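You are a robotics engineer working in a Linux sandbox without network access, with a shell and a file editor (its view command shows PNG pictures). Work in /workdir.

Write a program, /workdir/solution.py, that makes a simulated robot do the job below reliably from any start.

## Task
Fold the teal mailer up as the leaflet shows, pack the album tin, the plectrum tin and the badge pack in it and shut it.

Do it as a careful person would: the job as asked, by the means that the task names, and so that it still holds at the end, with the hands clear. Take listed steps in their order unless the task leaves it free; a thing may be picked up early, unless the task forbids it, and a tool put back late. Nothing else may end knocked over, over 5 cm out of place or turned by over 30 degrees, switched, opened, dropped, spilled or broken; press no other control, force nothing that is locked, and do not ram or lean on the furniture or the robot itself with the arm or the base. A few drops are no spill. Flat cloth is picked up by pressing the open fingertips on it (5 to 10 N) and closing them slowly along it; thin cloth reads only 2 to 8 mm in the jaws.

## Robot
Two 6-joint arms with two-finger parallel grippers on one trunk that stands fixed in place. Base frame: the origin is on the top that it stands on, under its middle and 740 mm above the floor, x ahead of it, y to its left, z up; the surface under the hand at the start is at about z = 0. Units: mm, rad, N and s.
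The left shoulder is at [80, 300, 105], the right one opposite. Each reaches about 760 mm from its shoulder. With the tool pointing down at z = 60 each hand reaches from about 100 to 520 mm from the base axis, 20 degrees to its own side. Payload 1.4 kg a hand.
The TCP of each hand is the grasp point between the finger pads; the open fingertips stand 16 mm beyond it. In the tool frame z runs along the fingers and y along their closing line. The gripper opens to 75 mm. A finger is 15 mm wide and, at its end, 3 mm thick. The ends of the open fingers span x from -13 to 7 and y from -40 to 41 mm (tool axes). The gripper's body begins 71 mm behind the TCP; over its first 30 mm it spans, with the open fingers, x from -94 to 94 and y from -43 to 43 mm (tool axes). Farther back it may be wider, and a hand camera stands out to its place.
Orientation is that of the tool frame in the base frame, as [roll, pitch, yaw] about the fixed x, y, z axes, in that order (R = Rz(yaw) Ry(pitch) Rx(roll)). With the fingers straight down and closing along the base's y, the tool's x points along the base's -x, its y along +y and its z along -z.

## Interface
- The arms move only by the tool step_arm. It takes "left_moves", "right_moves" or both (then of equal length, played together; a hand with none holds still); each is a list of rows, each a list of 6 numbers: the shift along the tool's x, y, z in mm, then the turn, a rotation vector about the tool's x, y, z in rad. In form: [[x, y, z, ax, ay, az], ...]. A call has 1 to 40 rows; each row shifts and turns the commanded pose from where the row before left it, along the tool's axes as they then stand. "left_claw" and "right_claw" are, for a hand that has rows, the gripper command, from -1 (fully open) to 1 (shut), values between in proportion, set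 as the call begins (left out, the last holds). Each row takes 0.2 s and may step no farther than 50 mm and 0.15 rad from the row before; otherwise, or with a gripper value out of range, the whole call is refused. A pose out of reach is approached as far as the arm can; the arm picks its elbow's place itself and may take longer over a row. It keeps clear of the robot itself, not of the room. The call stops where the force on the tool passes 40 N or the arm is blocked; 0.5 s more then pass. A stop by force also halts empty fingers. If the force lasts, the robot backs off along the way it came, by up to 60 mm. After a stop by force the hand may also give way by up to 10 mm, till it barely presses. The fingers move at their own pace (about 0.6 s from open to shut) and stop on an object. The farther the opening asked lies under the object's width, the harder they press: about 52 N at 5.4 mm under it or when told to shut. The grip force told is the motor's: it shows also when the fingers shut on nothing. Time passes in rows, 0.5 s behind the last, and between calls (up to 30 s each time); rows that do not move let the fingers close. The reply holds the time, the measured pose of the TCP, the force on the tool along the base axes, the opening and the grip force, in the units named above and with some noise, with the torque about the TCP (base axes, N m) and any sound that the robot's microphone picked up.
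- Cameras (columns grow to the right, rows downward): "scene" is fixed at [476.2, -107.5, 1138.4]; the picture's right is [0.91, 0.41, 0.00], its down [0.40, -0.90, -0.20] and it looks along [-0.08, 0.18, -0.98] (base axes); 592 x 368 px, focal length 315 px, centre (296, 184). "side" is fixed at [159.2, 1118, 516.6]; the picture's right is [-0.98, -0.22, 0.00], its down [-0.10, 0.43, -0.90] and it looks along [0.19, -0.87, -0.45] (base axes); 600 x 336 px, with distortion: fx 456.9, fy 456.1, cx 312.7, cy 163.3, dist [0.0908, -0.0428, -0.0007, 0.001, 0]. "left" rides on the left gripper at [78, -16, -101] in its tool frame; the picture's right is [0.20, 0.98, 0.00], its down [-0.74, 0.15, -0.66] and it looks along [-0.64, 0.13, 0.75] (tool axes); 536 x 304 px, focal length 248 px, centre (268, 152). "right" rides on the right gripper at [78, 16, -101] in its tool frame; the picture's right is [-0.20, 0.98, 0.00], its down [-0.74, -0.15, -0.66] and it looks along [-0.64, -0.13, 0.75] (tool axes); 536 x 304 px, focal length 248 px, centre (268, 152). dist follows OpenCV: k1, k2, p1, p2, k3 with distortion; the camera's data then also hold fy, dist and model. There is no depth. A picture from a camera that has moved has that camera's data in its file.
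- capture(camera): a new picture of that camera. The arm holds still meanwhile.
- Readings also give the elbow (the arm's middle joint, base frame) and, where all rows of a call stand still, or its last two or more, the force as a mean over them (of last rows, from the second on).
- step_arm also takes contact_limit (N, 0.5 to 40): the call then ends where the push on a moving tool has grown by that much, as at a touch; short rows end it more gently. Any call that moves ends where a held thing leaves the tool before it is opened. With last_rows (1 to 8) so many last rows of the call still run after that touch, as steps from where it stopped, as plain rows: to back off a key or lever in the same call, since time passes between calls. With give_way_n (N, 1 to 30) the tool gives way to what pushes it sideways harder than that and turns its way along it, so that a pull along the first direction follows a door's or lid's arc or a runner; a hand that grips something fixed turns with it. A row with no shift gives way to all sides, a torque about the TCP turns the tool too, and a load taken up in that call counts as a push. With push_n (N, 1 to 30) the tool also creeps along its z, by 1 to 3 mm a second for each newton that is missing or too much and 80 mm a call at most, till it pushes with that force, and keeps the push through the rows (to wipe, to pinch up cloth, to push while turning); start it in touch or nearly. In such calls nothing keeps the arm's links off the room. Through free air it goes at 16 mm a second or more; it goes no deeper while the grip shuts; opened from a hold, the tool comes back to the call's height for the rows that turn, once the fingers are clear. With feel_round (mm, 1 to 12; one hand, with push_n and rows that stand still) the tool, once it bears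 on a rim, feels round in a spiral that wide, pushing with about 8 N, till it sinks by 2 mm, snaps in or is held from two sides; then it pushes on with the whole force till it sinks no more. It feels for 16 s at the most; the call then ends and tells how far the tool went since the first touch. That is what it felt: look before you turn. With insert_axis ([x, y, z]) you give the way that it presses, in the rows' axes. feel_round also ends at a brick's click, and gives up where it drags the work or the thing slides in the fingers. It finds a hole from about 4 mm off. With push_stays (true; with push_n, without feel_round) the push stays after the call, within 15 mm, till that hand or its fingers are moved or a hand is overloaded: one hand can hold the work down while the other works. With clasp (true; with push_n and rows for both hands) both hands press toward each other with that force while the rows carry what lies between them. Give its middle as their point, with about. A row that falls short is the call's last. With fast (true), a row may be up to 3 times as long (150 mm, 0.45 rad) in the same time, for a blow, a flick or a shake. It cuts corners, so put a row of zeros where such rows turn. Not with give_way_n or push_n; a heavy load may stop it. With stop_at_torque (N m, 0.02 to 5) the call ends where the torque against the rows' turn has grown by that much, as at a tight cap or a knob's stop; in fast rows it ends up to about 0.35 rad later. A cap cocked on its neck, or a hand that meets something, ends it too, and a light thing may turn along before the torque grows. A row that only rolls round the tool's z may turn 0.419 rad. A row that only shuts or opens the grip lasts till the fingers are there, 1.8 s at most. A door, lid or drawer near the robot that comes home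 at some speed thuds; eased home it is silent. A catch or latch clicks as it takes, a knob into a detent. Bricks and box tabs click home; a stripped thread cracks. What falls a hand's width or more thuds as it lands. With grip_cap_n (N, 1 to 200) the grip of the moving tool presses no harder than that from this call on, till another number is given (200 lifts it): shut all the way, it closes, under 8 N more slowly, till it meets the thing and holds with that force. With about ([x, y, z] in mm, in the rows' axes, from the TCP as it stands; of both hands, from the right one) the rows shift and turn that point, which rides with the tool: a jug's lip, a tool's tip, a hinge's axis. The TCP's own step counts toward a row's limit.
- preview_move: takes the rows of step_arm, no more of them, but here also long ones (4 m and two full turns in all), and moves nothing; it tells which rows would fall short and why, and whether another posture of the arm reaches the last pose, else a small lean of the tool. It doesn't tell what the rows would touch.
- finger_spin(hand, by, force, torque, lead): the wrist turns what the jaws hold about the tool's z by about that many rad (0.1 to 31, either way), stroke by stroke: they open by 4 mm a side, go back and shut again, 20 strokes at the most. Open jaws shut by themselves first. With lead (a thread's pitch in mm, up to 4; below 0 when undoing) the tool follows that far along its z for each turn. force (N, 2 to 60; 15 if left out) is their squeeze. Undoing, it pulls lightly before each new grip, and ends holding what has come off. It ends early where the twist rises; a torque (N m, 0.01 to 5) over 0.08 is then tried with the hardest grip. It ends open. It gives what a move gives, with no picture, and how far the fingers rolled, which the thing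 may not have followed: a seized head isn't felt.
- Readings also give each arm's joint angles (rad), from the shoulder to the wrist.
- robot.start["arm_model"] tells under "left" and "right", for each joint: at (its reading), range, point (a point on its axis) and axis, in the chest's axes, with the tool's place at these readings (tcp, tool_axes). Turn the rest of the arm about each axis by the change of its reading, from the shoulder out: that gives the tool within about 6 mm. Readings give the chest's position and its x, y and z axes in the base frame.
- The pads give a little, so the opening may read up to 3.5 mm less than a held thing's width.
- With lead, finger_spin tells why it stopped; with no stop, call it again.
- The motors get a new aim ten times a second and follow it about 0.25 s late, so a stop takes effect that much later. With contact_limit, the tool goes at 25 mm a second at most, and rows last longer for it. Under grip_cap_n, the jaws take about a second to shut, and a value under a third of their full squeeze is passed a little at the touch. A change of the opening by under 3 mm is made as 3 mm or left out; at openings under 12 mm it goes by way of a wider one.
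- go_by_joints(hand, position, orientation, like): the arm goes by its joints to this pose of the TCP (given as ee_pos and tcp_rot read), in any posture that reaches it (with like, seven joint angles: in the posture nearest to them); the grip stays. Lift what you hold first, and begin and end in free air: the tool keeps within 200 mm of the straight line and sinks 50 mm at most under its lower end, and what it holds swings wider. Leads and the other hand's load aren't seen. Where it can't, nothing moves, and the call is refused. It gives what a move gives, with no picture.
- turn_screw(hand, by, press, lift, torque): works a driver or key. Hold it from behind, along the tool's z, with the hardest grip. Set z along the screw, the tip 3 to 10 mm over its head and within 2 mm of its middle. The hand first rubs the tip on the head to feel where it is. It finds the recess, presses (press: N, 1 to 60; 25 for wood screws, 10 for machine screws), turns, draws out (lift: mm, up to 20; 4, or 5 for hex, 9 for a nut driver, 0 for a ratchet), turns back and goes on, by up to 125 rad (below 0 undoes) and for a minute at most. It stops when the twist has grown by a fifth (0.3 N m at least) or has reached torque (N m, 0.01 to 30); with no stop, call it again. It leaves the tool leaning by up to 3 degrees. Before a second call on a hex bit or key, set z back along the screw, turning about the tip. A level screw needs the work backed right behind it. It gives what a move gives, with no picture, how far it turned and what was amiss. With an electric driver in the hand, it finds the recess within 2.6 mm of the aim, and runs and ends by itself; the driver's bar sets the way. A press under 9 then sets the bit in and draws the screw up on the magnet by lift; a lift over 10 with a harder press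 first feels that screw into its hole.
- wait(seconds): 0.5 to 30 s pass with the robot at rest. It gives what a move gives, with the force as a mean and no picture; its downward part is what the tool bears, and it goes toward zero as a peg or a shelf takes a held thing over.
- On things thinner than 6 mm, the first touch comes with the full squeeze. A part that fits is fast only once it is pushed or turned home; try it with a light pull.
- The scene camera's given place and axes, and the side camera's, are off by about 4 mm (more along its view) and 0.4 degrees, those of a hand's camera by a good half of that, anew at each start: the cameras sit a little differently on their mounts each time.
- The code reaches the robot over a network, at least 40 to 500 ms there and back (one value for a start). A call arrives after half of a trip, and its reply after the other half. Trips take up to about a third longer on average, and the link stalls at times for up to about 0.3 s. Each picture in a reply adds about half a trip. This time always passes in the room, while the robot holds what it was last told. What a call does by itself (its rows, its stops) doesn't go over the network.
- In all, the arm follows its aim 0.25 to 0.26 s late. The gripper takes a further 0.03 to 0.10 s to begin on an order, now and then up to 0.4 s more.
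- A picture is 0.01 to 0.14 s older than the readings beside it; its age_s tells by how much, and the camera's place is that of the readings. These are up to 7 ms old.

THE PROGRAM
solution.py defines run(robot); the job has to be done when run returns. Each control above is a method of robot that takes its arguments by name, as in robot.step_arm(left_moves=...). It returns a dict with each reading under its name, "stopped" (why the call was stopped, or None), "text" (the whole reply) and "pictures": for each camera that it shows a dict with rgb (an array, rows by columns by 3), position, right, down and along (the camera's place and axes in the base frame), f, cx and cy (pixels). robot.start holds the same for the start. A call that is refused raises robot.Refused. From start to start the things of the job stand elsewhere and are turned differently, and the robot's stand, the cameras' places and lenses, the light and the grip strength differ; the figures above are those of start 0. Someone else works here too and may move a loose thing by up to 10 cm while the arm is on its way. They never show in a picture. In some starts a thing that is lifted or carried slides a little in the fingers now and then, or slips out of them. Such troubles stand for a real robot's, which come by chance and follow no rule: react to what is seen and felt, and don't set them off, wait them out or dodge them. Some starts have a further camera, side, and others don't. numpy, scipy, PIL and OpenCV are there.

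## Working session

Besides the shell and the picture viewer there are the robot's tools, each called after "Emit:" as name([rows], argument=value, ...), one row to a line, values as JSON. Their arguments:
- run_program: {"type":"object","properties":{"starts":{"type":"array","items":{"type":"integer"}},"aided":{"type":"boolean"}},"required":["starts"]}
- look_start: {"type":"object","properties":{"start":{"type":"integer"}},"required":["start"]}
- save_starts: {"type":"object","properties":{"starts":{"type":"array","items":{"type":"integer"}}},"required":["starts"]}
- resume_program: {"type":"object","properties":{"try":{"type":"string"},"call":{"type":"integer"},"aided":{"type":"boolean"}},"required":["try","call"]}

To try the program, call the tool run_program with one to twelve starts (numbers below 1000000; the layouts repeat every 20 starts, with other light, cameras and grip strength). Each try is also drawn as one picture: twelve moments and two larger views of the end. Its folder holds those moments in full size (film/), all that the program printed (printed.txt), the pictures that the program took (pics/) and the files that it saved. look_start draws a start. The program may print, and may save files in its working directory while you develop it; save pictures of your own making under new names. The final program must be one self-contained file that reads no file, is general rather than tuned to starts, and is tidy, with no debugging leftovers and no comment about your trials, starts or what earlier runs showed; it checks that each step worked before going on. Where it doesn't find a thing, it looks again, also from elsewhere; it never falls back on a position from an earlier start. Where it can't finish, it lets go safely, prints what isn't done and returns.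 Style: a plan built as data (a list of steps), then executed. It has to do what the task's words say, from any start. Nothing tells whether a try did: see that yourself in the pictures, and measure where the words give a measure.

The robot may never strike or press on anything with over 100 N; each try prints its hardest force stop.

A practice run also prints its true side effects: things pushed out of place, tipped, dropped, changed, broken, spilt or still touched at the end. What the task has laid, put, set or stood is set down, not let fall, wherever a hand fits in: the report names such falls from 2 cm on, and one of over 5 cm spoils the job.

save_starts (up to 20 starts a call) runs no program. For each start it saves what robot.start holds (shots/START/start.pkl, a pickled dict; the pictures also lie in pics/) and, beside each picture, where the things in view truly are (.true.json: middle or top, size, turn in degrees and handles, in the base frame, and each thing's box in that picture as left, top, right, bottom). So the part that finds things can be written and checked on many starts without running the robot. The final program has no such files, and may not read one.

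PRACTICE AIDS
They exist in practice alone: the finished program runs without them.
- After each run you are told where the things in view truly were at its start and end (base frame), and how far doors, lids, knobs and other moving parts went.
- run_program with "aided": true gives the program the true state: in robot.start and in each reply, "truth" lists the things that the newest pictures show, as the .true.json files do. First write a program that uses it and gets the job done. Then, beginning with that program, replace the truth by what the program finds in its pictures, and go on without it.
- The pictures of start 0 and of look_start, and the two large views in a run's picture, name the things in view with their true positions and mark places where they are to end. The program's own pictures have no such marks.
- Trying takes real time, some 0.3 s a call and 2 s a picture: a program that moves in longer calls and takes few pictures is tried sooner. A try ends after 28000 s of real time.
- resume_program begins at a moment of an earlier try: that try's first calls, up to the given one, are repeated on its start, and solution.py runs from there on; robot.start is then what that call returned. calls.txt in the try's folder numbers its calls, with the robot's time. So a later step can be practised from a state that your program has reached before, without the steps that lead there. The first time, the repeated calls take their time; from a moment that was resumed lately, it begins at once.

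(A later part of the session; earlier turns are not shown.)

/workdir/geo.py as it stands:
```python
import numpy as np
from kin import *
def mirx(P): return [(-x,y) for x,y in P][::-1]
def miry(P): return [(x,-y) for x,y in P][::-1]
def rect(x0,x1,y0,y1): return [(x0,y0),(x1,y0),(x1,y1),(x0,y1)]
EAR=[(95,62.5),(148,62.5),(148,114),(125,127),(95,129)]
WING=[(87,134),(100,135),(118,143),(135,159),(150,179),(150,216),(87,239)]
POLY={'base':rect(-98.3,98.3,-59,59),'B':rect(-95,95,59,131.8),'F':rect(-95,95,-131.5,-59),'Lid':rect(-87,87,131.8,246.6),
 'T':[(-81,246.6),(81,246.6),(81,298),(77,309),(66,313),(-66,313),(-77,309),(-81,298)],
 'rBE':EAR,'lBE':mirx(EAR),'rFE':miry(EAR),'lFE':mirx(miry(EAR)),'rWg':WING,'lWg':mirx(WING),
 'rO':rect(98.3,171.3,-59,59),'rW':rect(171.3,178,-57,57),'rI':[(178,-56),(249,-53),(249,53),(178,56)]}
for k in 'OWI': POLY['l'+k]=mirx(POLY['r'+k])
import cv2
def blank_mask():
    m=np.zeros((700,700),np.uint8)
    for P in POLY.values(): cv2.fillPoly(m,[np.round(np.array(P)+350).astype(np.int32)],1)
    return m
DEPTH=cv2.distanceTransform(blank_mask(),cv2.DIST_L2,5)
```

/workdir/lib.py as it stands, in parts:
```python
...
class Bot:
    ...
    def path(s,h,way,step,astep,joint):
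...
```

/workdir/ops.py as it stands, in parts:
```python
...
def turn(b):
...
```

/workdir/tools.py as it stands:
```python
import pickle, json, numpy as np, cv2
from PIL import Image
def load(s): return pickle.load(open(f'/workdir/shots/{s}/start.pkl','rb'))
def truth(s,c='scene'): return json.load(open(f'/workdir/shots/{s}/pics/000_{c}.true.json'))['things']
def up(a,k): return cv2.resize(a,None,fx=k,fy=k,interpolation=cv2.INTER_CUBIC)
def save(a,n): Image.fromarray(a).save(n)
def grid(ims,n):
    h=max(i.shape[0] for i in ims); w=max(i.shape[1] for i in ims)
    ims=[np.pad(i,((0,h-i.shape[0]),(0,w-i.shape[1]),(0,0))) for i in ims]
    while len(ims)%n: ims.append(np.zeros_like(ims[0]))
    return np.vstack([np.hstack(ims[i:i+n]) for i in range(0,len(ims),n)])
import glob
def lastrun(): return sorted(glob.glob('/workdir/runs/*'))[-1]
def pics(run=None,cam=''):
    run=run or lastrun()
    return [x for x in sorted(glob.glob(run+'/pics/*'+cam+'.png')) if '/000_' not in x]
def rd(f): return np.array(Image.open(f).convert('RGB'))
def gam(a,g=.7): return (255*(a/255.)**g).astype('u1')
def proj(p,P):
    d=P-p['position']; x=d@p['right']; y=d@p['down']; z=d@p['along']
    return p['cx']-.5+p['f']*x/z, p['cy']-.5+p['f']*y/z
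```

```bash
mkdir -p /workdir/src; cd /workdir
cat > src/a_geom.py <<'E'
import numpy as np
import cv2
from scipy.spatial.transform import Rotation

X, Y, Z = np.eye(3)
HANDS = ('left', 'right')
SIDE = {'left': -1, 'right': 1}
OTHER = {'left': 'right', 'right': 'left'}


# ---------------------------------------------------------------- small geometry

def vec(*a):
    return np.array(a, float)


def unit(v):
    return np.asarray(v, float) / np.linalg.norm(v)


def cs(deg):
    return np.cos(np.radians(deg)), np.sin(np.radians(deg))


def wrap(deg):
    return (deg + 180) % 360 - 180


def turned(rotvec):
    return cv2.Rodrigues(np.asarray(rotvec, float))[0]


def rotvec(R):
    return Rotation.from_matrix(R).as_rotvec()


def rx(deg):
    return turned(X * np.radians(deg))


def ry(deg):
    return turned(Y * np.radians(deg))


def rz(deg):
    return turned(Z * np.radians(deg))


def squared_up(M):
    U, _, V = np.linalg.svd(M)
    return U @ V


# ---------------------------------------------------------------- the mailer
# Mailer frame: origin under the middle of its floor, X to its right, Y toward the lid, Z up.

def rect(x0, x1, y0, y1):
    return [(x0, y0), (x1, y0), (x1, y1), (x0, y1)]


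def panel_table():
    """name: (parent, a point on the crease, the way from the crease into the panel, flat outline)"""
    ear = [(95, 62.5), (148, 62.5), (148, 114), (125, 127), (95, 129)]
    wing = [(87, 134), (100, 135), (118, 143), (135, 159), (150, 179), (150, 216), (87, 239)]
    tuck = [(-81, 246.6), (81, 246.6), (81, 298), (77, 309), (66, 313), (-66, 313), (-77, 309), (-81, 298)]
    table = {'floor': (None, (0, 0), (0, 1), rect(-98.3, 98.3, -59, 59)),
             'front': ('floor', (0, -59), (0, -1), rect(-95, 95, -131.5, -59)),
             'back': ('floor', (0, 59), (0, 1), rect(-95, 95, 59, 131.8)),
             'lid': ('back', (0, 131.8), (0, 1), rect(-87, 87, 131.8, 246.6)),
             'tuck': ('lid', (0, 246.6), (0, 1), tuck)}
    for hand, s in SIDE.items():
        for name, parent, outline in (('front ear', 'front', [(x, -y) for x, y in ear]), ('back ear', 'back', ear),
                                      ('wing', 'lid', wing), ('outer', 'floor', rect(98.3, 171.3, -59, 59)),
                                      ('top', hand + ' outer', rect(171.3, 178, -57, 57)),
                                      ('inner', hand + ' top', [(178, -56), (249, -53), (249, 53), (178, 56)])):
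            table[hand + ' ' + name] = (parent, (s * outline[0][0], 0), (s, 0), [(s * x, y) for x, y in outline])
    return table


class Panel:
    """One stiff piece of card, with points along its edges for the cameras to look for."""

    def __init__(self, name, table):
        self.name = name
        self.parent, crease, away, outline = table[name]
        self.crease = vec(*crease, 0)
        self.axis = np.cross(vec(*away, 0), Z)
        corners = np.array([(x, y, 0) for x, y in outline], float)
        if cv2.contourArea(corners[:, :2].astype(np.float32), True) < 0:
            corners = corners[::-1]
        self.corners = corners
        sides = np.roll(corners, -1, 0) - corners
        self.outward = np.array([unit(np.cross(s, Z)) for s in sides])
        self.limits = (self.outward * corners).sum(1)
        creases = [vec(*c, 0) for n, (parent, c, _, _) in table.items() if parent and name in (n, parent)]
        rows = []
        for corner, side, out, limit in zip(corners, sides, self.outward, self.limits):
            is_cut = not any(abs(out @ c - limit) < .1 and abs(out @ unit(c)) > .999 for c in creases)
            count = int(np.linalg.norm(side) / 6)
            rows += [(*(corner + side * (i + .5) / count), *out, is_cut) for i in range(count)]
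        rows = np.array(rows)
        self.points, self.normals, self.cut = rows[:, :3], rows[:, 3:6], rows[:, 6] > 0
        self.chain = []
        while table[name][0]:
            self.chain.append(name)
            name = table[name][0]


PANELS = {name: Panel(name, panel_table()) for name in panel_table()}
CREASES = list(PANELS)[1:]
HALF_CARD = 1.5


class Mailer:
    """Where the mailer lies, and the angle of each crease in degrees."""

    def __init__(self, place, axes, angles=None):
        self.place, self.axes = np.array(place, float), axes
        self.angles = {name: 0. for name in CREASES} | (angles or {})

    @property
    def yaw(self):
        return np.degrees(np.arctan2(self.axes[1, 0], self.axes[0, 0]))

    def but(self, angles):
        return Mailer(self.place, self.axes, self.angles | angles)

    def frames(self):
        """name: (rotation, shift) that takes the panel's flat outline to the room"""
        out = {'floor': (self.axes, self.place + self.axes @ Z * HALF_CARD)}
        for name in CREASES:
            panel = PANELS[name]
            R, t = out[panel.parent]
            fold = turned(panel.axis * np.radians(self.angles[name]))
            out[name] = (R @ fold, t + R @ (panel.crease - fold @ panel.crease))
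        return out
E
cat > src/b_arm.py <<'E'


# ---------------------------------------------------------------- arm kinematics

JOINTS = [0, 1, 3, 4, 5, 6]
JOINT_STIFFNESS = vec(80, 80, 80, 10, 10, 10)       # N m / rad
TIP = vec(0, 0, 16)


class Arm:
    def __init__(self, model, chest):
        self.zero = np.array(model['at'])[JOINTS]
        self.range = np.array(model['range'])[JOINTS]
        self.points = np.array(model['point'])[JOINTS] + chest
        self.axes = np.array([unit(model['axis'][i]) for i in JOINTS])
        self.tcp = np.array(model['tcp']) + chest
        self.tool = squared_up(np.array(model['tool_axes']).T)
        self.base = self.points[0] * (1, 1, 0)

    def chain(self, q):
        """The tool's place and axes, and each joint's point and axis."""
        R, t, points, axes = np.eye(3), np.zeros(3), [], []
        for point, axis, change in zip(self.points, self.axes, q - self.zero):
            points.append(R @ point + t)
            axes.append(R @ axis)
            step = turned(axis * change)
            t, R = t + R @ (point - step @ point), R @ step
        return R @ self.tcp + t, R @ self.tool, np.array(points), np.array(axes)

    def pose(self, q):
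        return self.chain(q)[:2]

    def jacobian(self, q, point):
        _, _, points, axes = self.chain(q)
        return np.vstack([np.cross(axes, point - points).T, axes.T])

    def solve(self, place, R, q):
        """Joint angles for a pose, and by how many mm they miss it."""
        best = None
        for q in (q, np.r_[q[:5], 0], np.r_[q[:5], -1.5], np.r_[q[:5], 1.5], self.zero):
            for _ in range(50):
                p0, R0, points, axes = self.chain(q)
                error = np.r_[place - p0, 200 * rotvec(R @ R0.T)]
                if np.abs(error).max() < .05:
                    break
                J = np.vstack([np.cross(axes, p0 - points).T, 200 * axes.T])
                step = J.T @ np.linalg.solve(J @ J.T + 25 * np.eye(6), error)
                q = np.clip(q + step * min(1, .4 / np.abs(step).max()), *self.range.T)
            if best is None or np.linalg.norm(error) < best[1]:
                best = q, np.linalg.norm(error)
            if best[1] < .5:
                break
        return best

    def margin(self, q):
        return min((q - self.range[:, 0]).min(), (self.range[:, 1] - q).min())

    def solids(self, q, width):
        """Point sets whose hulls cover the arm: fingers, palm, camera and links."""
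        p, R, joints, _ = self.chain(q)
        parts = []
        for s in (-1, 1):
            for levels in (((0, -9, 8, 4), (55, -49, 11, 21)), ((55, -49, 11, 21), (80, -95, 12, 28))):
                parts.append([(x, s * (width / 2 + y), 16 - h) for h, x0, x1, thick in levels
                              for x in (x0, x1) for y in (-1, thick)])
        parts.append([(x, y, z) for x in (-96, 10) for y in (-45, 45) for z in (-62, -110)])
        parts.append([(x, y, z) for x in (0, 105) for y in (-36, 36) for z in (-85, -130)])
        parts = [p + np.array(part) @ R.T for part in parts]
        ball = np.vstack([np.eye(3), -np.eye(3), [(x, y, z) for x in (-.6, .6) for y in (-.6, .6) for z in (-.6, .6)]])
        spine = [*joints[:5], p + R @ (-42, 0, -110)]
        return parts + [np.vstack([a + 48 * ball, b + 48 * ball]) for a, b in zip(spine, spine[1:])]
E
cat > src/c_view.py <<'E'


# ---------------------------------------------------------------- pictures

class View:
    """One picture, how teal each pixel is, and where its camera is believed to be."""

    def __init__(self, name, picture):
        self.name, self.rgb = name, np.ascontiguousarray(picture['rgb'])
        self.f, self.centre = picture['f'], vec(picture['cx'], picture['cy']) - .5
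        if picture.get('dist') is not None:
            (cx, cy), f = self.centre, self.f
            lens = np.array([[f, 0, cx], [0, picture.get('fy', f), cy], [0, 0, 1]])
            plain = np.array([[f, 0, cx], [0, f, cy], [0, 0, 1]])
            self.rgb = cv2.undistort(self.rgb, lens, np.array(picture['dist']), None, plain)
        self.told = (np.array(picture['position'], float),
                     squared_up(np.array([picture['right'], picture['down'], picture['along']]).T))
        self.place, self.axes = self.told
        self.size = np.array(self.rgb.shape[1::-1])
        red, green, blue = cv2.split(cv2.GaussianBlur(self.rgb.astype(np.float32), (0, 0), .6))
        self.excess = green - red - np.maximum(blue - 1.15 * green, 0) * 1.5
        self.teal = self.excess / (green + red + 12)
        self.robot_depth = np.full(self.teal.shape, 1e5, np.float32)

    def project(self, points):
        local = (points - self.place) @ self.axes
        depth = np.maximum(local[..., 2], 1)
        return self.centre + self.f * local[..., :2] / depth[..., None], local[..., 2]

    def rays(self, pixels):
        pixels = (np.asarray(pixels, float) - self.centre) / self.f
        return np.concatenate([pixels, np.ones_like(pixels[..., :1])], -1) @ self.axes.T

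    def on_plane(self, pixels, height):
        rays = self.rays(pixels)
        return self.place + rays * (height - self.place[2]) / np.minimum(rays[..., 2:], -1e-3)

    def outline(self, points):
        """The picture of a convex solid, cut off just before the camera."""
        depth = self.project(points)[1] - 15
        front, behind = np.nonzero(depth > 0)[0], np.nonzero(depth <= 0)[0]
        if not len(front):
            return None
        cuts = [points[a] + (points[b] - points[a]) * depth[a] / (depth[a] - depth[b]) for a in front for b in behind]
        return cv2.convexHull(self.project(np.array([*points[front], *cuts]))[0].astype(np.float32))[:, 0]

    def mask_robot(self, solids):
        self.robot_depth[:] = 1e5
        for depth, solid in sorted(((self.project(s)[1].min(), s) for s in solids), key=lambda pair: -pair[0]):
            hull = self.outline(solid)
            if hull is not None:
                cv2.fillConvexPoly(self.robot_depth, hull.round().astype(np.int32), float(depth))
        self.robot_depth = cv2.erode(self.robot_depth, np.ones((5, 5)))

    def sample(self, image, pixels):
        pixels = pixels.astype(np.float32)
        return cv2.remap(image, pixels[..., 0], pixels[..., 1], cv2.INTER_LINEAR, borderMode=cv2.BORDER_REPLICATE)

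    def silhouette(self, mailer, border=0):
        mask = np.zeros(self.size[::-1] + 2 * border, np.uint8)
        for name, (R, t) in mailer.frames().items():
            hull = self.outline(PANELS[name].corners @ R.T + t)
            if hull is not None:
                cv2.fillConvexPoly(mask, ((hull + border) * 8).round().astype(np.int32), 1, shift=3)
        return mask

    def evidence(self):
        """+1 where the picture shows teal, -1 where it doesn't, 0 where the robot may hide it."""
        return np.where(self.teal > TEAL, 1, np.where(self.robot_depth < 1e4, 0, -1)).astype(np.float32)

    def best_shift(self, mailer, reach):
        """The shift in pixels that lays the mailer's silhouette best on the teal, and how well."""
        template = self.silhouette(mailer, reach).astype(np.float32)
        score = cv2.matchTemplate(template, self.evidence(), cv2.TM_CCORR)
        _, best, _, where = cv2.minMaxLoc(score)
        return reach - vec(*where), best


TEAL = .13


def first_card(view, frames, pixels):
    """How deep along each pixel's ray the nearest panel lies."""
    rays, nearest = view.rays(pixels), np.full(len(pixels), np.inf)
    for name, (R, t) in frames.items():
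        eye, way = (view.place - t) @ R, rays @ R
        for face in (-HALF_CARD, HALF_CARD):
            depth = (face - eye[2]) / np.where(np.abs(way[:, 2]) < 1e-6, 1e-6, way[:, 2])
            inside = ((eye + way * depth[:, None]) @ PANELS[name].outward.T <= PANELS[name].limits).all(1)
            nearest = np.where(inside & (depth > 0), np.minimum(nearest, depth), nearest)
    return nearest


class Edges:
    """The points where a view should show teal card end, and how far off it does end."""

    def __init__(self, view, mailer, reach):
        self.view, self.mailer, self.frames = view, mailer, mailer.frames()
        rows = []
        for index, (name, (R, t)) in enumerate(self.frames.items()):
            panel = PANELS[name]
            face = R[:, 2] * np.sign((view.place - t) @ R[:, 2])
            count = len(panel.points)
            rows.append(np.c_[panel.points @ R.T + t + face * HALF_CARD, panel.normals @ R.T,
                              np.tile(face, (count, 1)), panel.cut, np.full(count, index)])
        rows = np.vstack(rows)
        pixels, depth = view.project(rows[:, :3])
        keep = (depth > 40) & (pixels > 4).all(1) & (pixels < view.size - 5).all(1)
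        rows, pixels, depth = rows[keep], pixels[keep], depth[keep]
        points, outward, face = rows[:, :3], rows[:, 3:6], rows[:, 6:9]
        along = view.project(points + np.cross(outward, face))[0] - pixels
        along /= np.linalg.norm(along, axis=1, keepdims=True) + 1e-9
        across = along[:, ::-1] * (1, -1)
        inward = ((view.project(points - 25 * outward)[0] - pixels) * across).sum(1)
        across *= -np.sign(inward)[:, None]
        strip = ((view.project(points - 2 * HALF_CARD * face)[0] - pixels) * across).sum(1)
        column, row = pixels.round().astype(int).T
        seen = (first_card(view, self.frames, view.project(points - .5 * outward)[0]) > depth - 4)
        seen &= (view.robot_depth[row, column] > depth) & (np.abs(inward) > 3)
        seen &= np.isfinite(first_card(view, self.frames, pixels - 2.5 * across))
        bare = np.isinf(first_card(view, self.frames, pixels + (np.maximum(strip, 0)[:, None] + 1.5) * across))
        bare &= np.isinf(first_card(view, self.frames, pixels + (np.maximum(strip, 0)[:, None] + 4) * across))
        keep = seen & (bare | (rows[:, 9] > 0) & (strip > 1.5))
        self.points, self.panel, self.depth = points[keep], rows[keep, 10].astype(int), depth[keep]
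        self.pixels, self.across, self.bare = pixels[keep], across[keep], bare[keep]
        self.offset = self.search(along[keep], reach) if keep.any() else np.zeros(0)

    def search(self, along, reach):
        steps = np.arange(-reach - 3, reach + 3.1, .5)
        line = self.pixels[:, None] + steps[:, None] * self.across[:, None]
        excess, teal = (np.mean([self.view.sample(image, line + k * along[:, None]) for k in (-1.5, 0, 1.5)], 0)
                        for image in (self.view.excess, self.view.teal))
        fall = np.zeros_like(excess)
        fall[:, 2:-2] = excess[:, :-4] - excess[:, 4:]
        before, here, after = fall[:, 5:-7], fall[:, 6:-6], fall[:, 7:-5]
        inside = np.maximum(teal[:, :-12], teal[:, 2:-10])
        outside = np.minimum(teal[:, 8:-4], teal[:, 10:-2])
        is_edge = (here >= before) & (here > after) & (here > 4) & (inside > TEAL) & (outside < .5 * inside)
        is_edge &= here > .25 * excess[:, 2:-10]
        offsets = steps[6:-6] + .25 * (before - after) / np.minimum(before - 2 * here + after, -1e-6)
        pick = np.where(is_edge, np.abs(offsets), np.inf).argmin(1)
        index = np.arange(len(pick))
        return np.where(is_edge[index, pick], offsets[index, pick], np.inf)

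    def gradients(self):
        """How each offset shrinks with the mailer's shift and turn, its creases, and the camera's shift and turn."""
        view = self.view
        local = np.c_[self.across, -(self.across * (self.pixels - view.centre)).sum(1) / view.f]
        pull = local @ view.axes.T * (view.f / self.depth)[:, None]
        creases = np.zeros((len(pull), len(CREASES)))
        for column, name in enumerate(CREASES):
            R, t = self.frames[name]
            moved = np.array([name in panel.chain for panel in PANELS.values()])[self.panel]
            swing = np.cross(R @ PANELS[name].axis, self.points - R @ PANELS[name].crease - t)
            creases[:, column] = moved * (swing * pull).sum(1) * np.pi / 180
        own = np.c_[pull, np.cross(self.points - self.mailer.place, pull), creases]
        return own, -np.c_[pull, np.cross(self.points - view.place, pull)]
E
cat > build.py <<'E'
import glob
open('/workdir/core.py','w').write(''.join(open(f).read() for f in sorted(glob.glob('/workdir/src/*.py'))))
E
cat > dbg.py <<'E'
from core import *
import pickle
from tools import up,grid,save,gam
np.set_printoptions(precision=1,suppress=True,linewidth=170)
NAME={'front':'front wall','back':'back wall','lid':'lid','tuck':'tuck flap'}
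for h in HANDS: NAME.update({h+' '+a:h+' '+b for a,b in (('front ear','front ear'),('back ear','back ear'),('wing','lid wing'),('outer','outer wall'),('top','wall top'),('inner','inner wall'))})
def true_mailer(truth,old=None):
    T={t['name']:t for t in truth}; ang=dict(old.angles) if old else {}
    ang.update({k:T['teal mailer '+v]['now'] for k,v in NAME.items() if 'teal mailer '+v in T})
    if 'teal mailer' not in T: return old.but(ang) if old else None
    m=T['teal mailer']; return Mailer([*m['centre'][:2],0],rz(m['yaw']),ang)
def overlay(v,E,k=2):
    im=up(gam(v.rgb),k).copy(); edge=cv2.morphologyEx((v.robot_depth<1e4).astype('u1'),cv2.MORPH_GRADIENT,np.ones((2,2)))
    im[cv2.resize(edge,None,fx=k,fy=k,interpolation=0)>0]=(80,80,255)
    for p,a,o in zip(E.pixels,E.across,E.offset):
        q=lambda x:tuple((((x+.5)*k-.5)*4).round().astype(int))
        cv2.circle(im,q(p),5,(255,0,0) if abs(o)>2 else (255,255,0),-1,16,2)
        if np.isfinite(o) and abs(o)>2: cv2.line(im,q(p),q(p+a*o),(255,0,255),1,16,2)
    return im if v.name=='scene' else im[::-1,::-1].copy()
E
cat > tmp/cal1.py <<'E'
import sys,time; sys.path.insert(0,'/workdir')
from dbg import *
out={}; ims=[]; RES=[]
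for s in (0,2,5,9):
    D=pickle.load(open(f'/workdir/runs/048_start{s}/cal.pkl','rb')); arms={h:Arm(D[0]['am'][h],vec(0,0,105)) for h in HANDS}
    m=true_mailer(D[0]['last']['truth']); T={t['name']:t for t in D[0]['last']['truth']}
    a=np.array(T['teal mailer left inner wall']['centre'])-T['teal mailer right inner wall']['centre']; m.axes=rz(np.degrees(np.arctan2(-a[1],-a[0])))
    rows=[]
    for d in D:
        t0=time.time(); v=View(d['cam'],d['pic']); L=d['last']; q={h:np.array(L[h+'_joint angles'])[JOINTS] for h in HANDS}
        v.mask_robot([x for h in HANDS for i,x in enumerate(arms[h].solids(q[h],L[h+'_gripper_width'])) if h!=v.name or i<5])
        sh,_=v.best_shift(m,40); v.axes=v.axes@turned([sh[1]/v.f,-sh[0]/v.f,0])
        for reach in (16,12,8,5,3,3,2):
            E=Edges(v,m,reach); ok=np.isfinite(E.offset); J=E.gradients()[1][ok]; r=E.offset[ok]; x=np.zeros(6)
            for it in range(4):
                w=1/(1+((r-J@x)/(reach/4))**2); x=np.linalg.solve((J.T*w)@J+np.diag([1e-3]*3+[10]*3),(J.T*w)@r)
            v.place=v.place+x[:3]; v.axes=turned(x[3:])@v.axes
        E=Edges(v,m,3); ok=np.abs(E.offset)<2
        C=np.linalg.inv(J.T@J)*.5
        dp=v.place-v.told[0]; dr=np.degrees(rotvec(v.axes@v.told[1].T))
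        if s==0: print(v.name,ok.sum(),len(ok),'rms %.2f mean %.2f'%(E.offset[ok].std(),E.offset[ok].mean()),dp,dr,'%.2fs'%(time.time()-t0))
        if s==0 and len(ims)<20: ims.append(overlay(v,E))
        rows.append(dict(cam=v.name,q=q,told=v.told,fit=(v.place,v.axes),H=J.T@J,n=ok.sum(),N=len(ok),L=L,cmd=d['cmd']))
        if v.name!='scene':
            fl=(E.points-m.place)@m.axes; RES.append(np.c_[E.panel,fl[:,:2],E.offset*E.depth/v.f,E.offset][ok])
    out[s]=(rows,D[0]['am'])
pickle.dump(out,open('/workdir/tmp/cal_fit.pkl','wb')); np.save('/workdir/tmp/res.npy',np.vstack(RES))
save(grid([cv2.resize(i,(804,456),interpolation=cv2.INTER_AREA) for i in (ims[0],ims[1],ims[5],ims[17])],2),'/workdir/tmp/a.png')
E
python build.py; python tmp/cal1.py
```

```text
scene 286 291 rms 0.32 mean -0.09 [-3.   4.4 -1.6] [-0.2  0.2 -0.1] 0.08s
left 113 116 rms 0.58 mean 0.11 [ 8.1 -3.   0.1] [0.3 3.8 2.1] 0.07s
left 165 181 rms 0.57 mean -0.05 [-4.  -4.8 -2.7] [-0.5  3.7  2.2] 0.06s
left 150 170 rms 0.52 mean -0.06 [-0.8 -2.3 -3.5] [-0.1  3.1  2.5] 0.07s
left 30 31 rms 0.65 mean -0.02 [ 5.8  1.7 -2.5] [0.7 1.9 1.8] 0.05s
left 186 197 rms 0.51 mean -0.07 [-1.3 -7.9 -7.7] [-1.9  3.4  2.1] 0.07s
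left 111 126 rms 0.70 mean -0.14 [13.6  4.  -4.6] [0.3 3.8 1.8] 0.06s
left 57 60 rms 0.49 mean 0.02 [15.4  7.1 -9.2] [2.1 2.7 2.3] 0.06s
left 69 86 rms 0.65 mean 0.10 [ 2.5  1.7 -2.2] [0.5 3.1 3.4] 0.06s
left 104 118 rms 0.54 mean -0.11 [ 1.8  2.7 -7.8] [1.7 1.9 2.2] 0.06s
left 162 175 rms 0.53 mean -0.18 [-2.7 -3.7 -4.8] [-0.3  3.5  2.2] 0.07s
left 193 210 rms 0.52 mean -0.08 [-3.9 -0.3 -8.1] [-0.5  3.3  2.5] 0.07s
left 93 95 rms 0.74 mean -0.21 [ 4.  -2.4  0.6] [1.  2.3 2.6] 0.06s
left 114 135 rms 0.62 mean -0.10 [-2.1 -0.1 -7.8] [0.  3.3 2. ] 0.06s
left 131 143 rms 0.45 mean -0.03 [-1.7 -2.2 -1.3] [0.6 3.3 2.1] 0.06s
right 74 78 rms 0.57 mean -0.13 [-5.6 -0.4 -1. ] [ 0.5 -0.7  0.5] 0.06s
right 119 125 rms 0.57 mean -0.04 [-4.3  4.3 -2.7] [0.8 0.8 0.6] 0.06s
right 132 152 rms 0.53 mean 0.05 [-4.9  3.7 -2.6] [1.4 0.3 0.4] 0.07s
right 167 170 rms 0.61 mean 0.03 [-5.6  2.3 -2.1] [1.1 0.5 0.8] 0.07s
right 156 156 rms 0.56 mean 0.06 [-4.4  1.9 -2. ] [ 1.4 -0.3  0.3] 0.06s
right 226 229 rms 0.52 mean -0.01 [-5.3  3.3 -1.1] [ 1.7 -0.2  0.8] 0.07s
right 85 99 rms 0.49 mean 0.04 [-5.5 -1.6 -6.8] [ 1.   0.9 -0.4] 0.05s
right 162 166 rms 0.46 mean -0.06 [-3.   2.7 -1.6] [ 1.8 -1.2  0.3] 0.07s
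right 118 140 rms 0.32 mean -0.04 [-3.8 -0.1 -4. ] [ 1.8  0.1 -0.3] 0.06s
right 139 145 rms 0.74 mean -0.14 [-1.2 -1.9 -4.3] [ 1.5 -0.1  0.3] 0.06s
right 111 117 rms 0.64 mean -0.01 [-6.2  4.5 -4.6] [0.5 1.  0.1] 0.07s
right 138 160 rms 0.53 mean -0.24 [-5.5  3.4 -3.1] [ 0.7 -0.   0.4] 0.06s
right 101 118 rms 0.53 mean 0.11 [-2.6  1.5 -8.3] [ 0.9  1.6 -0.2] 0.06s
right 167 176 rms 0.59 mean -0.15 [-4.4  4.2 -1.8] [1.3 0.3 0.8] 0.07sTraceback (most recent call last):
  File "/workdir/tmp/cal1.py", line 7, in <module>
    a=np.array(T['teal mailer left inner wall']['centre'])-T['teal mailer right inner wall']['centre']; m.axes=rz(np.degrees(np.arctan2(-a[1],-a[0])))
               ~^^^^^^^^^^^^^^^^^^^^^^^^^^^^^^^
KeyError: 'teal mailer left inner wall'
```

View /workdir/tmp/a.png

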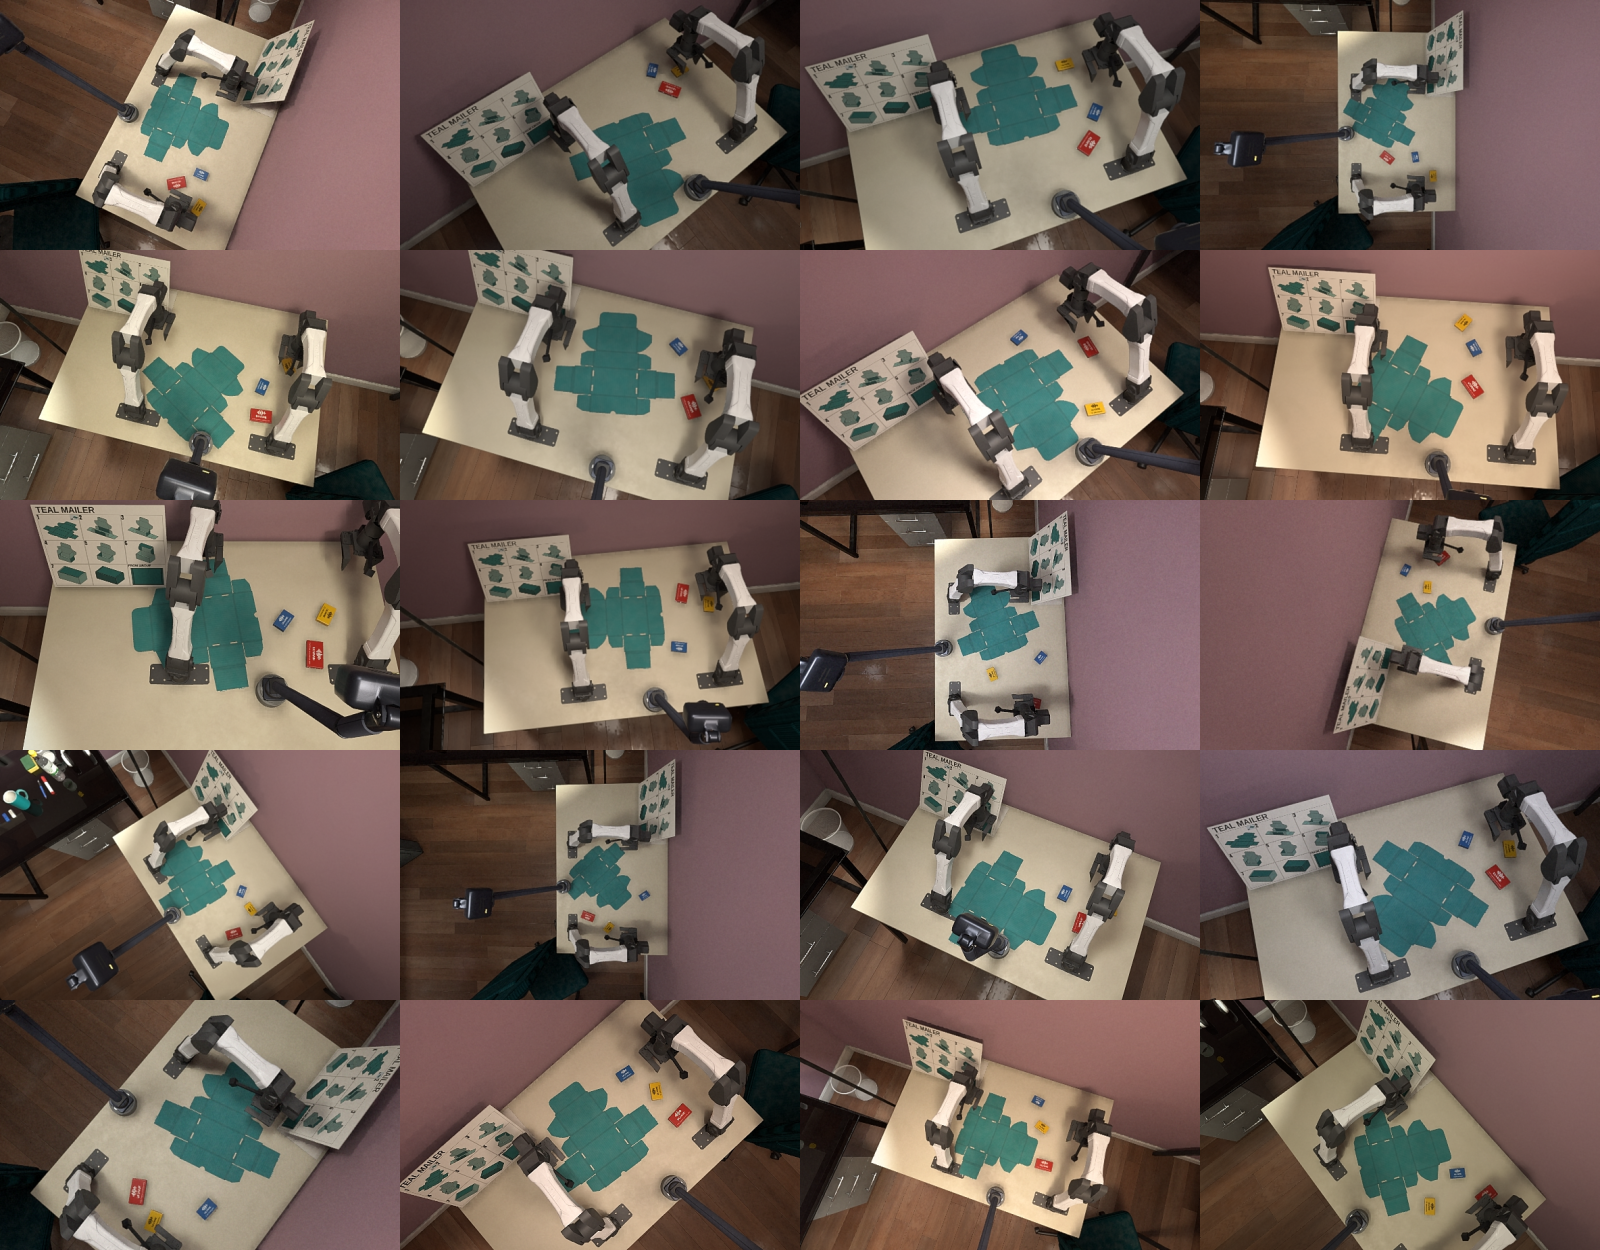

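```bash
cd /workdir; ls; wc -l src/*.py ops.py lib.py dbg.py build.py tmp/cal1.py
```

```text
__pycache__
build.py
core.py
dbg.py
geo.py
kin.py
lib.py
model.py
ops.py
pics
runs
shots
solution.py
src
start0
tmp
tools.py
  136 src/a_geom.py
   71 src/b_arm.py
  157 src/c_view.py
  294 ops.py
  123 lib.py
   19 dbg.py
    2 build.py
   28 tmp/cal1.py
  830 total
```

```bash
cd /workdir; cat src/a_geom.py src/b_arm.py
```

```text
import numpy as np
import cv2
from scipy.spatial.transform import Rotation

X, Y, Z = np.eye(3)
HANDS = ('left', 'right')
SIDE = {'left': -1, 'right': 1}
OTHER = {'left': 'right', 'right': 'left'}


# ---------------------------------------------------------------- small geometry

def vec(*a):
    return np.array(a, float)


def unit(v):
    return np.asarray(v, float) / np.linalg.norm(v)


def cs(deg):
    return np.cos(np.radians(deg)), np.sin(np.radians(deg))


def wrap(deg):
    return (deg + 180) % 360 - 180


def turned(rotvec):
    return cv2.Rodrigues(np.asarray(rotvec, float))[0]


def rotvec(R):
    return Rotation.from_matrix(R).as_rotvec()


def rx(deg):
    return turned(X * np.radians(deg))


def ry(deg):
    return turned(Y * np.radians(deg))


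def rz(deg):
    return turned(Z * np.radians(deg))


def squared_up(M):
    U, _, V = np.linalg.svd(M)
    return U @ V


# ---------------------------------------------------------------- the mailer
# Mailer frame: origin under the middle of its floor, X to its right, Y toward the lid, Z up.

def rect(x0, x1, y0, y1):
    return [(x0, y0), (x1, y0), (x1, y1), (x0, y1)]


def panel_table():
    """name: (parent, a point on the crease, the way from the crease into the panel, flat outline)"""
    ear = [(95, 62.5), (148, 62.5), (148, 114), (125, 127), (95, 129)]
    wing = [(87, 134), (100, 135), (118, 143), (135, 159), (150, 179), (150, 216), (87, 239)]
    tuck = [(-81, 246.6), (81, 246.6), (81, 298), (77, 309), (66, 313), (-66, 313), (-77, 309), (-81, 298)]
    table = {'floor': (None, (0, 0), (0, 1), rect(-98.3, 98.3, -59, 59)),
             'front': ('floor', (0, -59), (0, -1), rect(-95, 95, -131.5, -59)),
             'back': ('floor', (0, 59), (0, 1), rect(-95, 95, 59, 131.8)),
             'lid': ('back', (0, 131.8), (0, 1), rect(-87, 87, 131.8, 246.6)),
             'tuck': ('lid', (0, 246.6), (0, 1), tuck)}
    for hand, s in SIDE.items():
        for name, parent, outline in (('front ear', 'front', [(x, -y) for x, y in ear]), ('back ear', 'back', ear),
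                                      ('wing', 'lid', wing), ('outer', 'floor', rect(98.3, 171.3, -59, 59)),
                                      ('top', hand + ' outer', rect(171.3, 178, -57, 57)),
                                      ('inner', hand + ' top', [(178, -56), (249, -53), (249, 53), (178, 56)])):
            table[hand + ' ' + name] = (parent, (s * outline[0][0], 0), (s, 0), [(s * x, y) for x, y in outline])
    return table


class Panel:
    """One stiff piece of card, with points along its edges for the cameras to look for."""

    def __init__(self, name, table):
        self.name = name
        self.parent, crease, away, outline = table[name]
        self.crease = vec(*crease, 0)
        self.axis = np.cross(vec(*away, 0), Z)
        corners = np.array([(x, y, 0) for x, y in outline], float)
        if cv2.contourArea(corners[:, :2].astype(np.float32), True) < 0:
            corners = corners[::-1]
        self.corners = corners
        sides = np.roll(corners, -1, 0) - corners
        self.outward = np.array([unit(np.cross(s, Z)) for s in sides])
        self.limits = (self.outward * corners).sum(1)
        creases = [vec(*c, 0) for n, (parent, c, _, _) in table.items() if parent and name in (n, parent)]
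        rows = []
        for corner, side, out, limit in zip(corners, sides, self.outward, self.limits):
            is_cut = not any(abs(out @ c - limit) < .1 and abs(out @ unit(c)) > .999 for c in creases)
            count = int(np.linalg.norm(side) / 6)
            rows += [(*(corner + side * (i + .5) / count), *out, is_cut) for i in range(count)]
        rows = np.array(rows)
        self.points, self.normals, self.cut = rows[:, :3], rows[:, 3:6], rows[:, 6] > 0
        self.chain = []
        while table[name][0]:
            self.chain.append(name)
            name = table[name][0]


PANELS = {name: Panel(name, panel_table()) for name in panel_table()}
CREASES = list(PANELS)[1:]
HALF_CARD = 1.5


class Mailer:
    """Where the mailer lies, and the angle of each crease in degrees."""

    def __init__(self, place, axes, angles=None):
        self.place, self.axes = np.array(place, float), axes
        self.angles = {name: 0. for name in CREASES} | (angles or {})

    @property
    def yaw(self):
        return np.degrees(np.arctan2(self.axes[1, 0], self.axes[0, 0]))

    def but(self, angles):
        return Mailer(self.place, self.axes, self.angles | angles)

    def frames(self):
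        """name: (rotation, shift) that takes the panel's flat outline to the room"""
        out = {'floor': (self.axes, self.place + self.axes @ Z * HALF_CARD)}
        for name in CREASES:
            panel = PANELS[name]
            R, t = out[panel.parent]
            fold = turned(panel.axis * np.radians(self.angles[name]))
            out[name] = (R @ fold, t + R @ (panel.crease - fold @ panel.crease))
        return out


# ---------------------------------------------------------------- arm kinematics

JOINTS = [0, 1, 3, 4, 5, 6]
JOINT_STIFFNESS = vec(80, 80, 80, 10, 10, 10)       # N m / rad
TIP = vec(0, 0, 16)


class Arm:
    def __init__(self, model, chest):
        self.zero = np.array(model['at'])[JOINTS]
        self.range = np.array(model['range'])[JOINTS]
        self.points = np.array(model['point'])[JOINTS] + chest
        self.axes = np.array([unit(model['axis'][i]) for i in JOINTS])
        self.tcp = np.array(model['tcp']) + chest
        self.tool = squared_up(np.array(model['tool_axes']).T)
        self.base = self.points[0] * (1, 1, 0)

    def chain(self, q):
        """The tool's place and axes, and each joint's point and axis."""
        R, t, points, axes = np.eye(3), np.zeros(3), [], []
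        for point, axis, change in zip(self.points, self.axes, q - self.zero):
            points.append(R @ point + t)
            axes.append(R @ axis)
            step = turned(axis * change)
            t, R = t + R @ (point - step @ point), R @ step
        return R @ self.tcp + t, R @ self.tool, np.array(points), np.array(axes)

    def pose(self, q):
        return self.chain(q)[:2]

    def jacobian(self, q, point):
        _, _, points, axes = self.chain(q)
        return np.vstack([np.cross(axes, point - points).T, axes.T])

    def solve(self, place, R, q):
        """Joint angles for a pose, and by how many mm they miss it."""
        best = None
        for q in (q, np.r_[q[:5], 0], np.r_[q[:5], -1.5], np.r_[q[:5], 1.5], self.zero):
            for _ in range(50):
                p0, R0, points, axes = self.chain(q)
                error = np.r_[place - p0, 200 * rotvec(R @ R0.T)]
                if np.abs(error).max() < .05:
                    break
                J = np.vstack([np.cross(axes, p0 - points).T, 200 * axes.T])
                step = J.T @ np.linalg.solve(J @ J.T + 25 * np.eye(6), error)
                q = np.clip(q + step * min(1, .4 / np.abs(step).max()), *self.range.T)
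            if best is None or np.linalg.norm(error) < best[1]:
                best = q, np.linalg.norm(error)
            if best[1] < .5:
                break
        return best

    def margin(self, q):
        return min((q - self.range[:, 0]).min(), (self.range[:, 1] - q).min())

    def solids(self, q, width):
        """Point sets whose hulls cover the arm: fingers, palm, camera and links."""
        p, R, joints, _ = self.chain(q)
        parts = []
        for s in (-1, 1):
            for levels in (((0, -9, 8, 4), (55, -49, 11, 21)), ((55, -49, 11, 21), (80, -95, 12, 28))):
                parts.append([(x, s * (width / 2 + y), 16 - h) for h, x0, x1, thick in levels
                              for x in (x0, x1) for y in (-1, thick)])
        parts.append([(x, y, z) for x in (-96, 10) for y in (-45, 45) for z in (-62, -110)])
        parts.append([(x, y, z) for x in (0, 105) for y in (-36, 36) for z in (-85, -130)])
        parts = [p + np.array(part) @ R.T for part in parts]
        ball = np.vstack([np.eye(3), -np.eye(3), [(x, y, z) for x in (-.6, .6) for y in (-.6, .6) for z in (-.6, .6)]])
        spine = [*joints[:5], p + R @ (-42, 0, -110)]
        return parts + [np.vstack([a + 48 * ball, b + 48 * ball]) for a, b in zip(spine, spine[1:])]
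```

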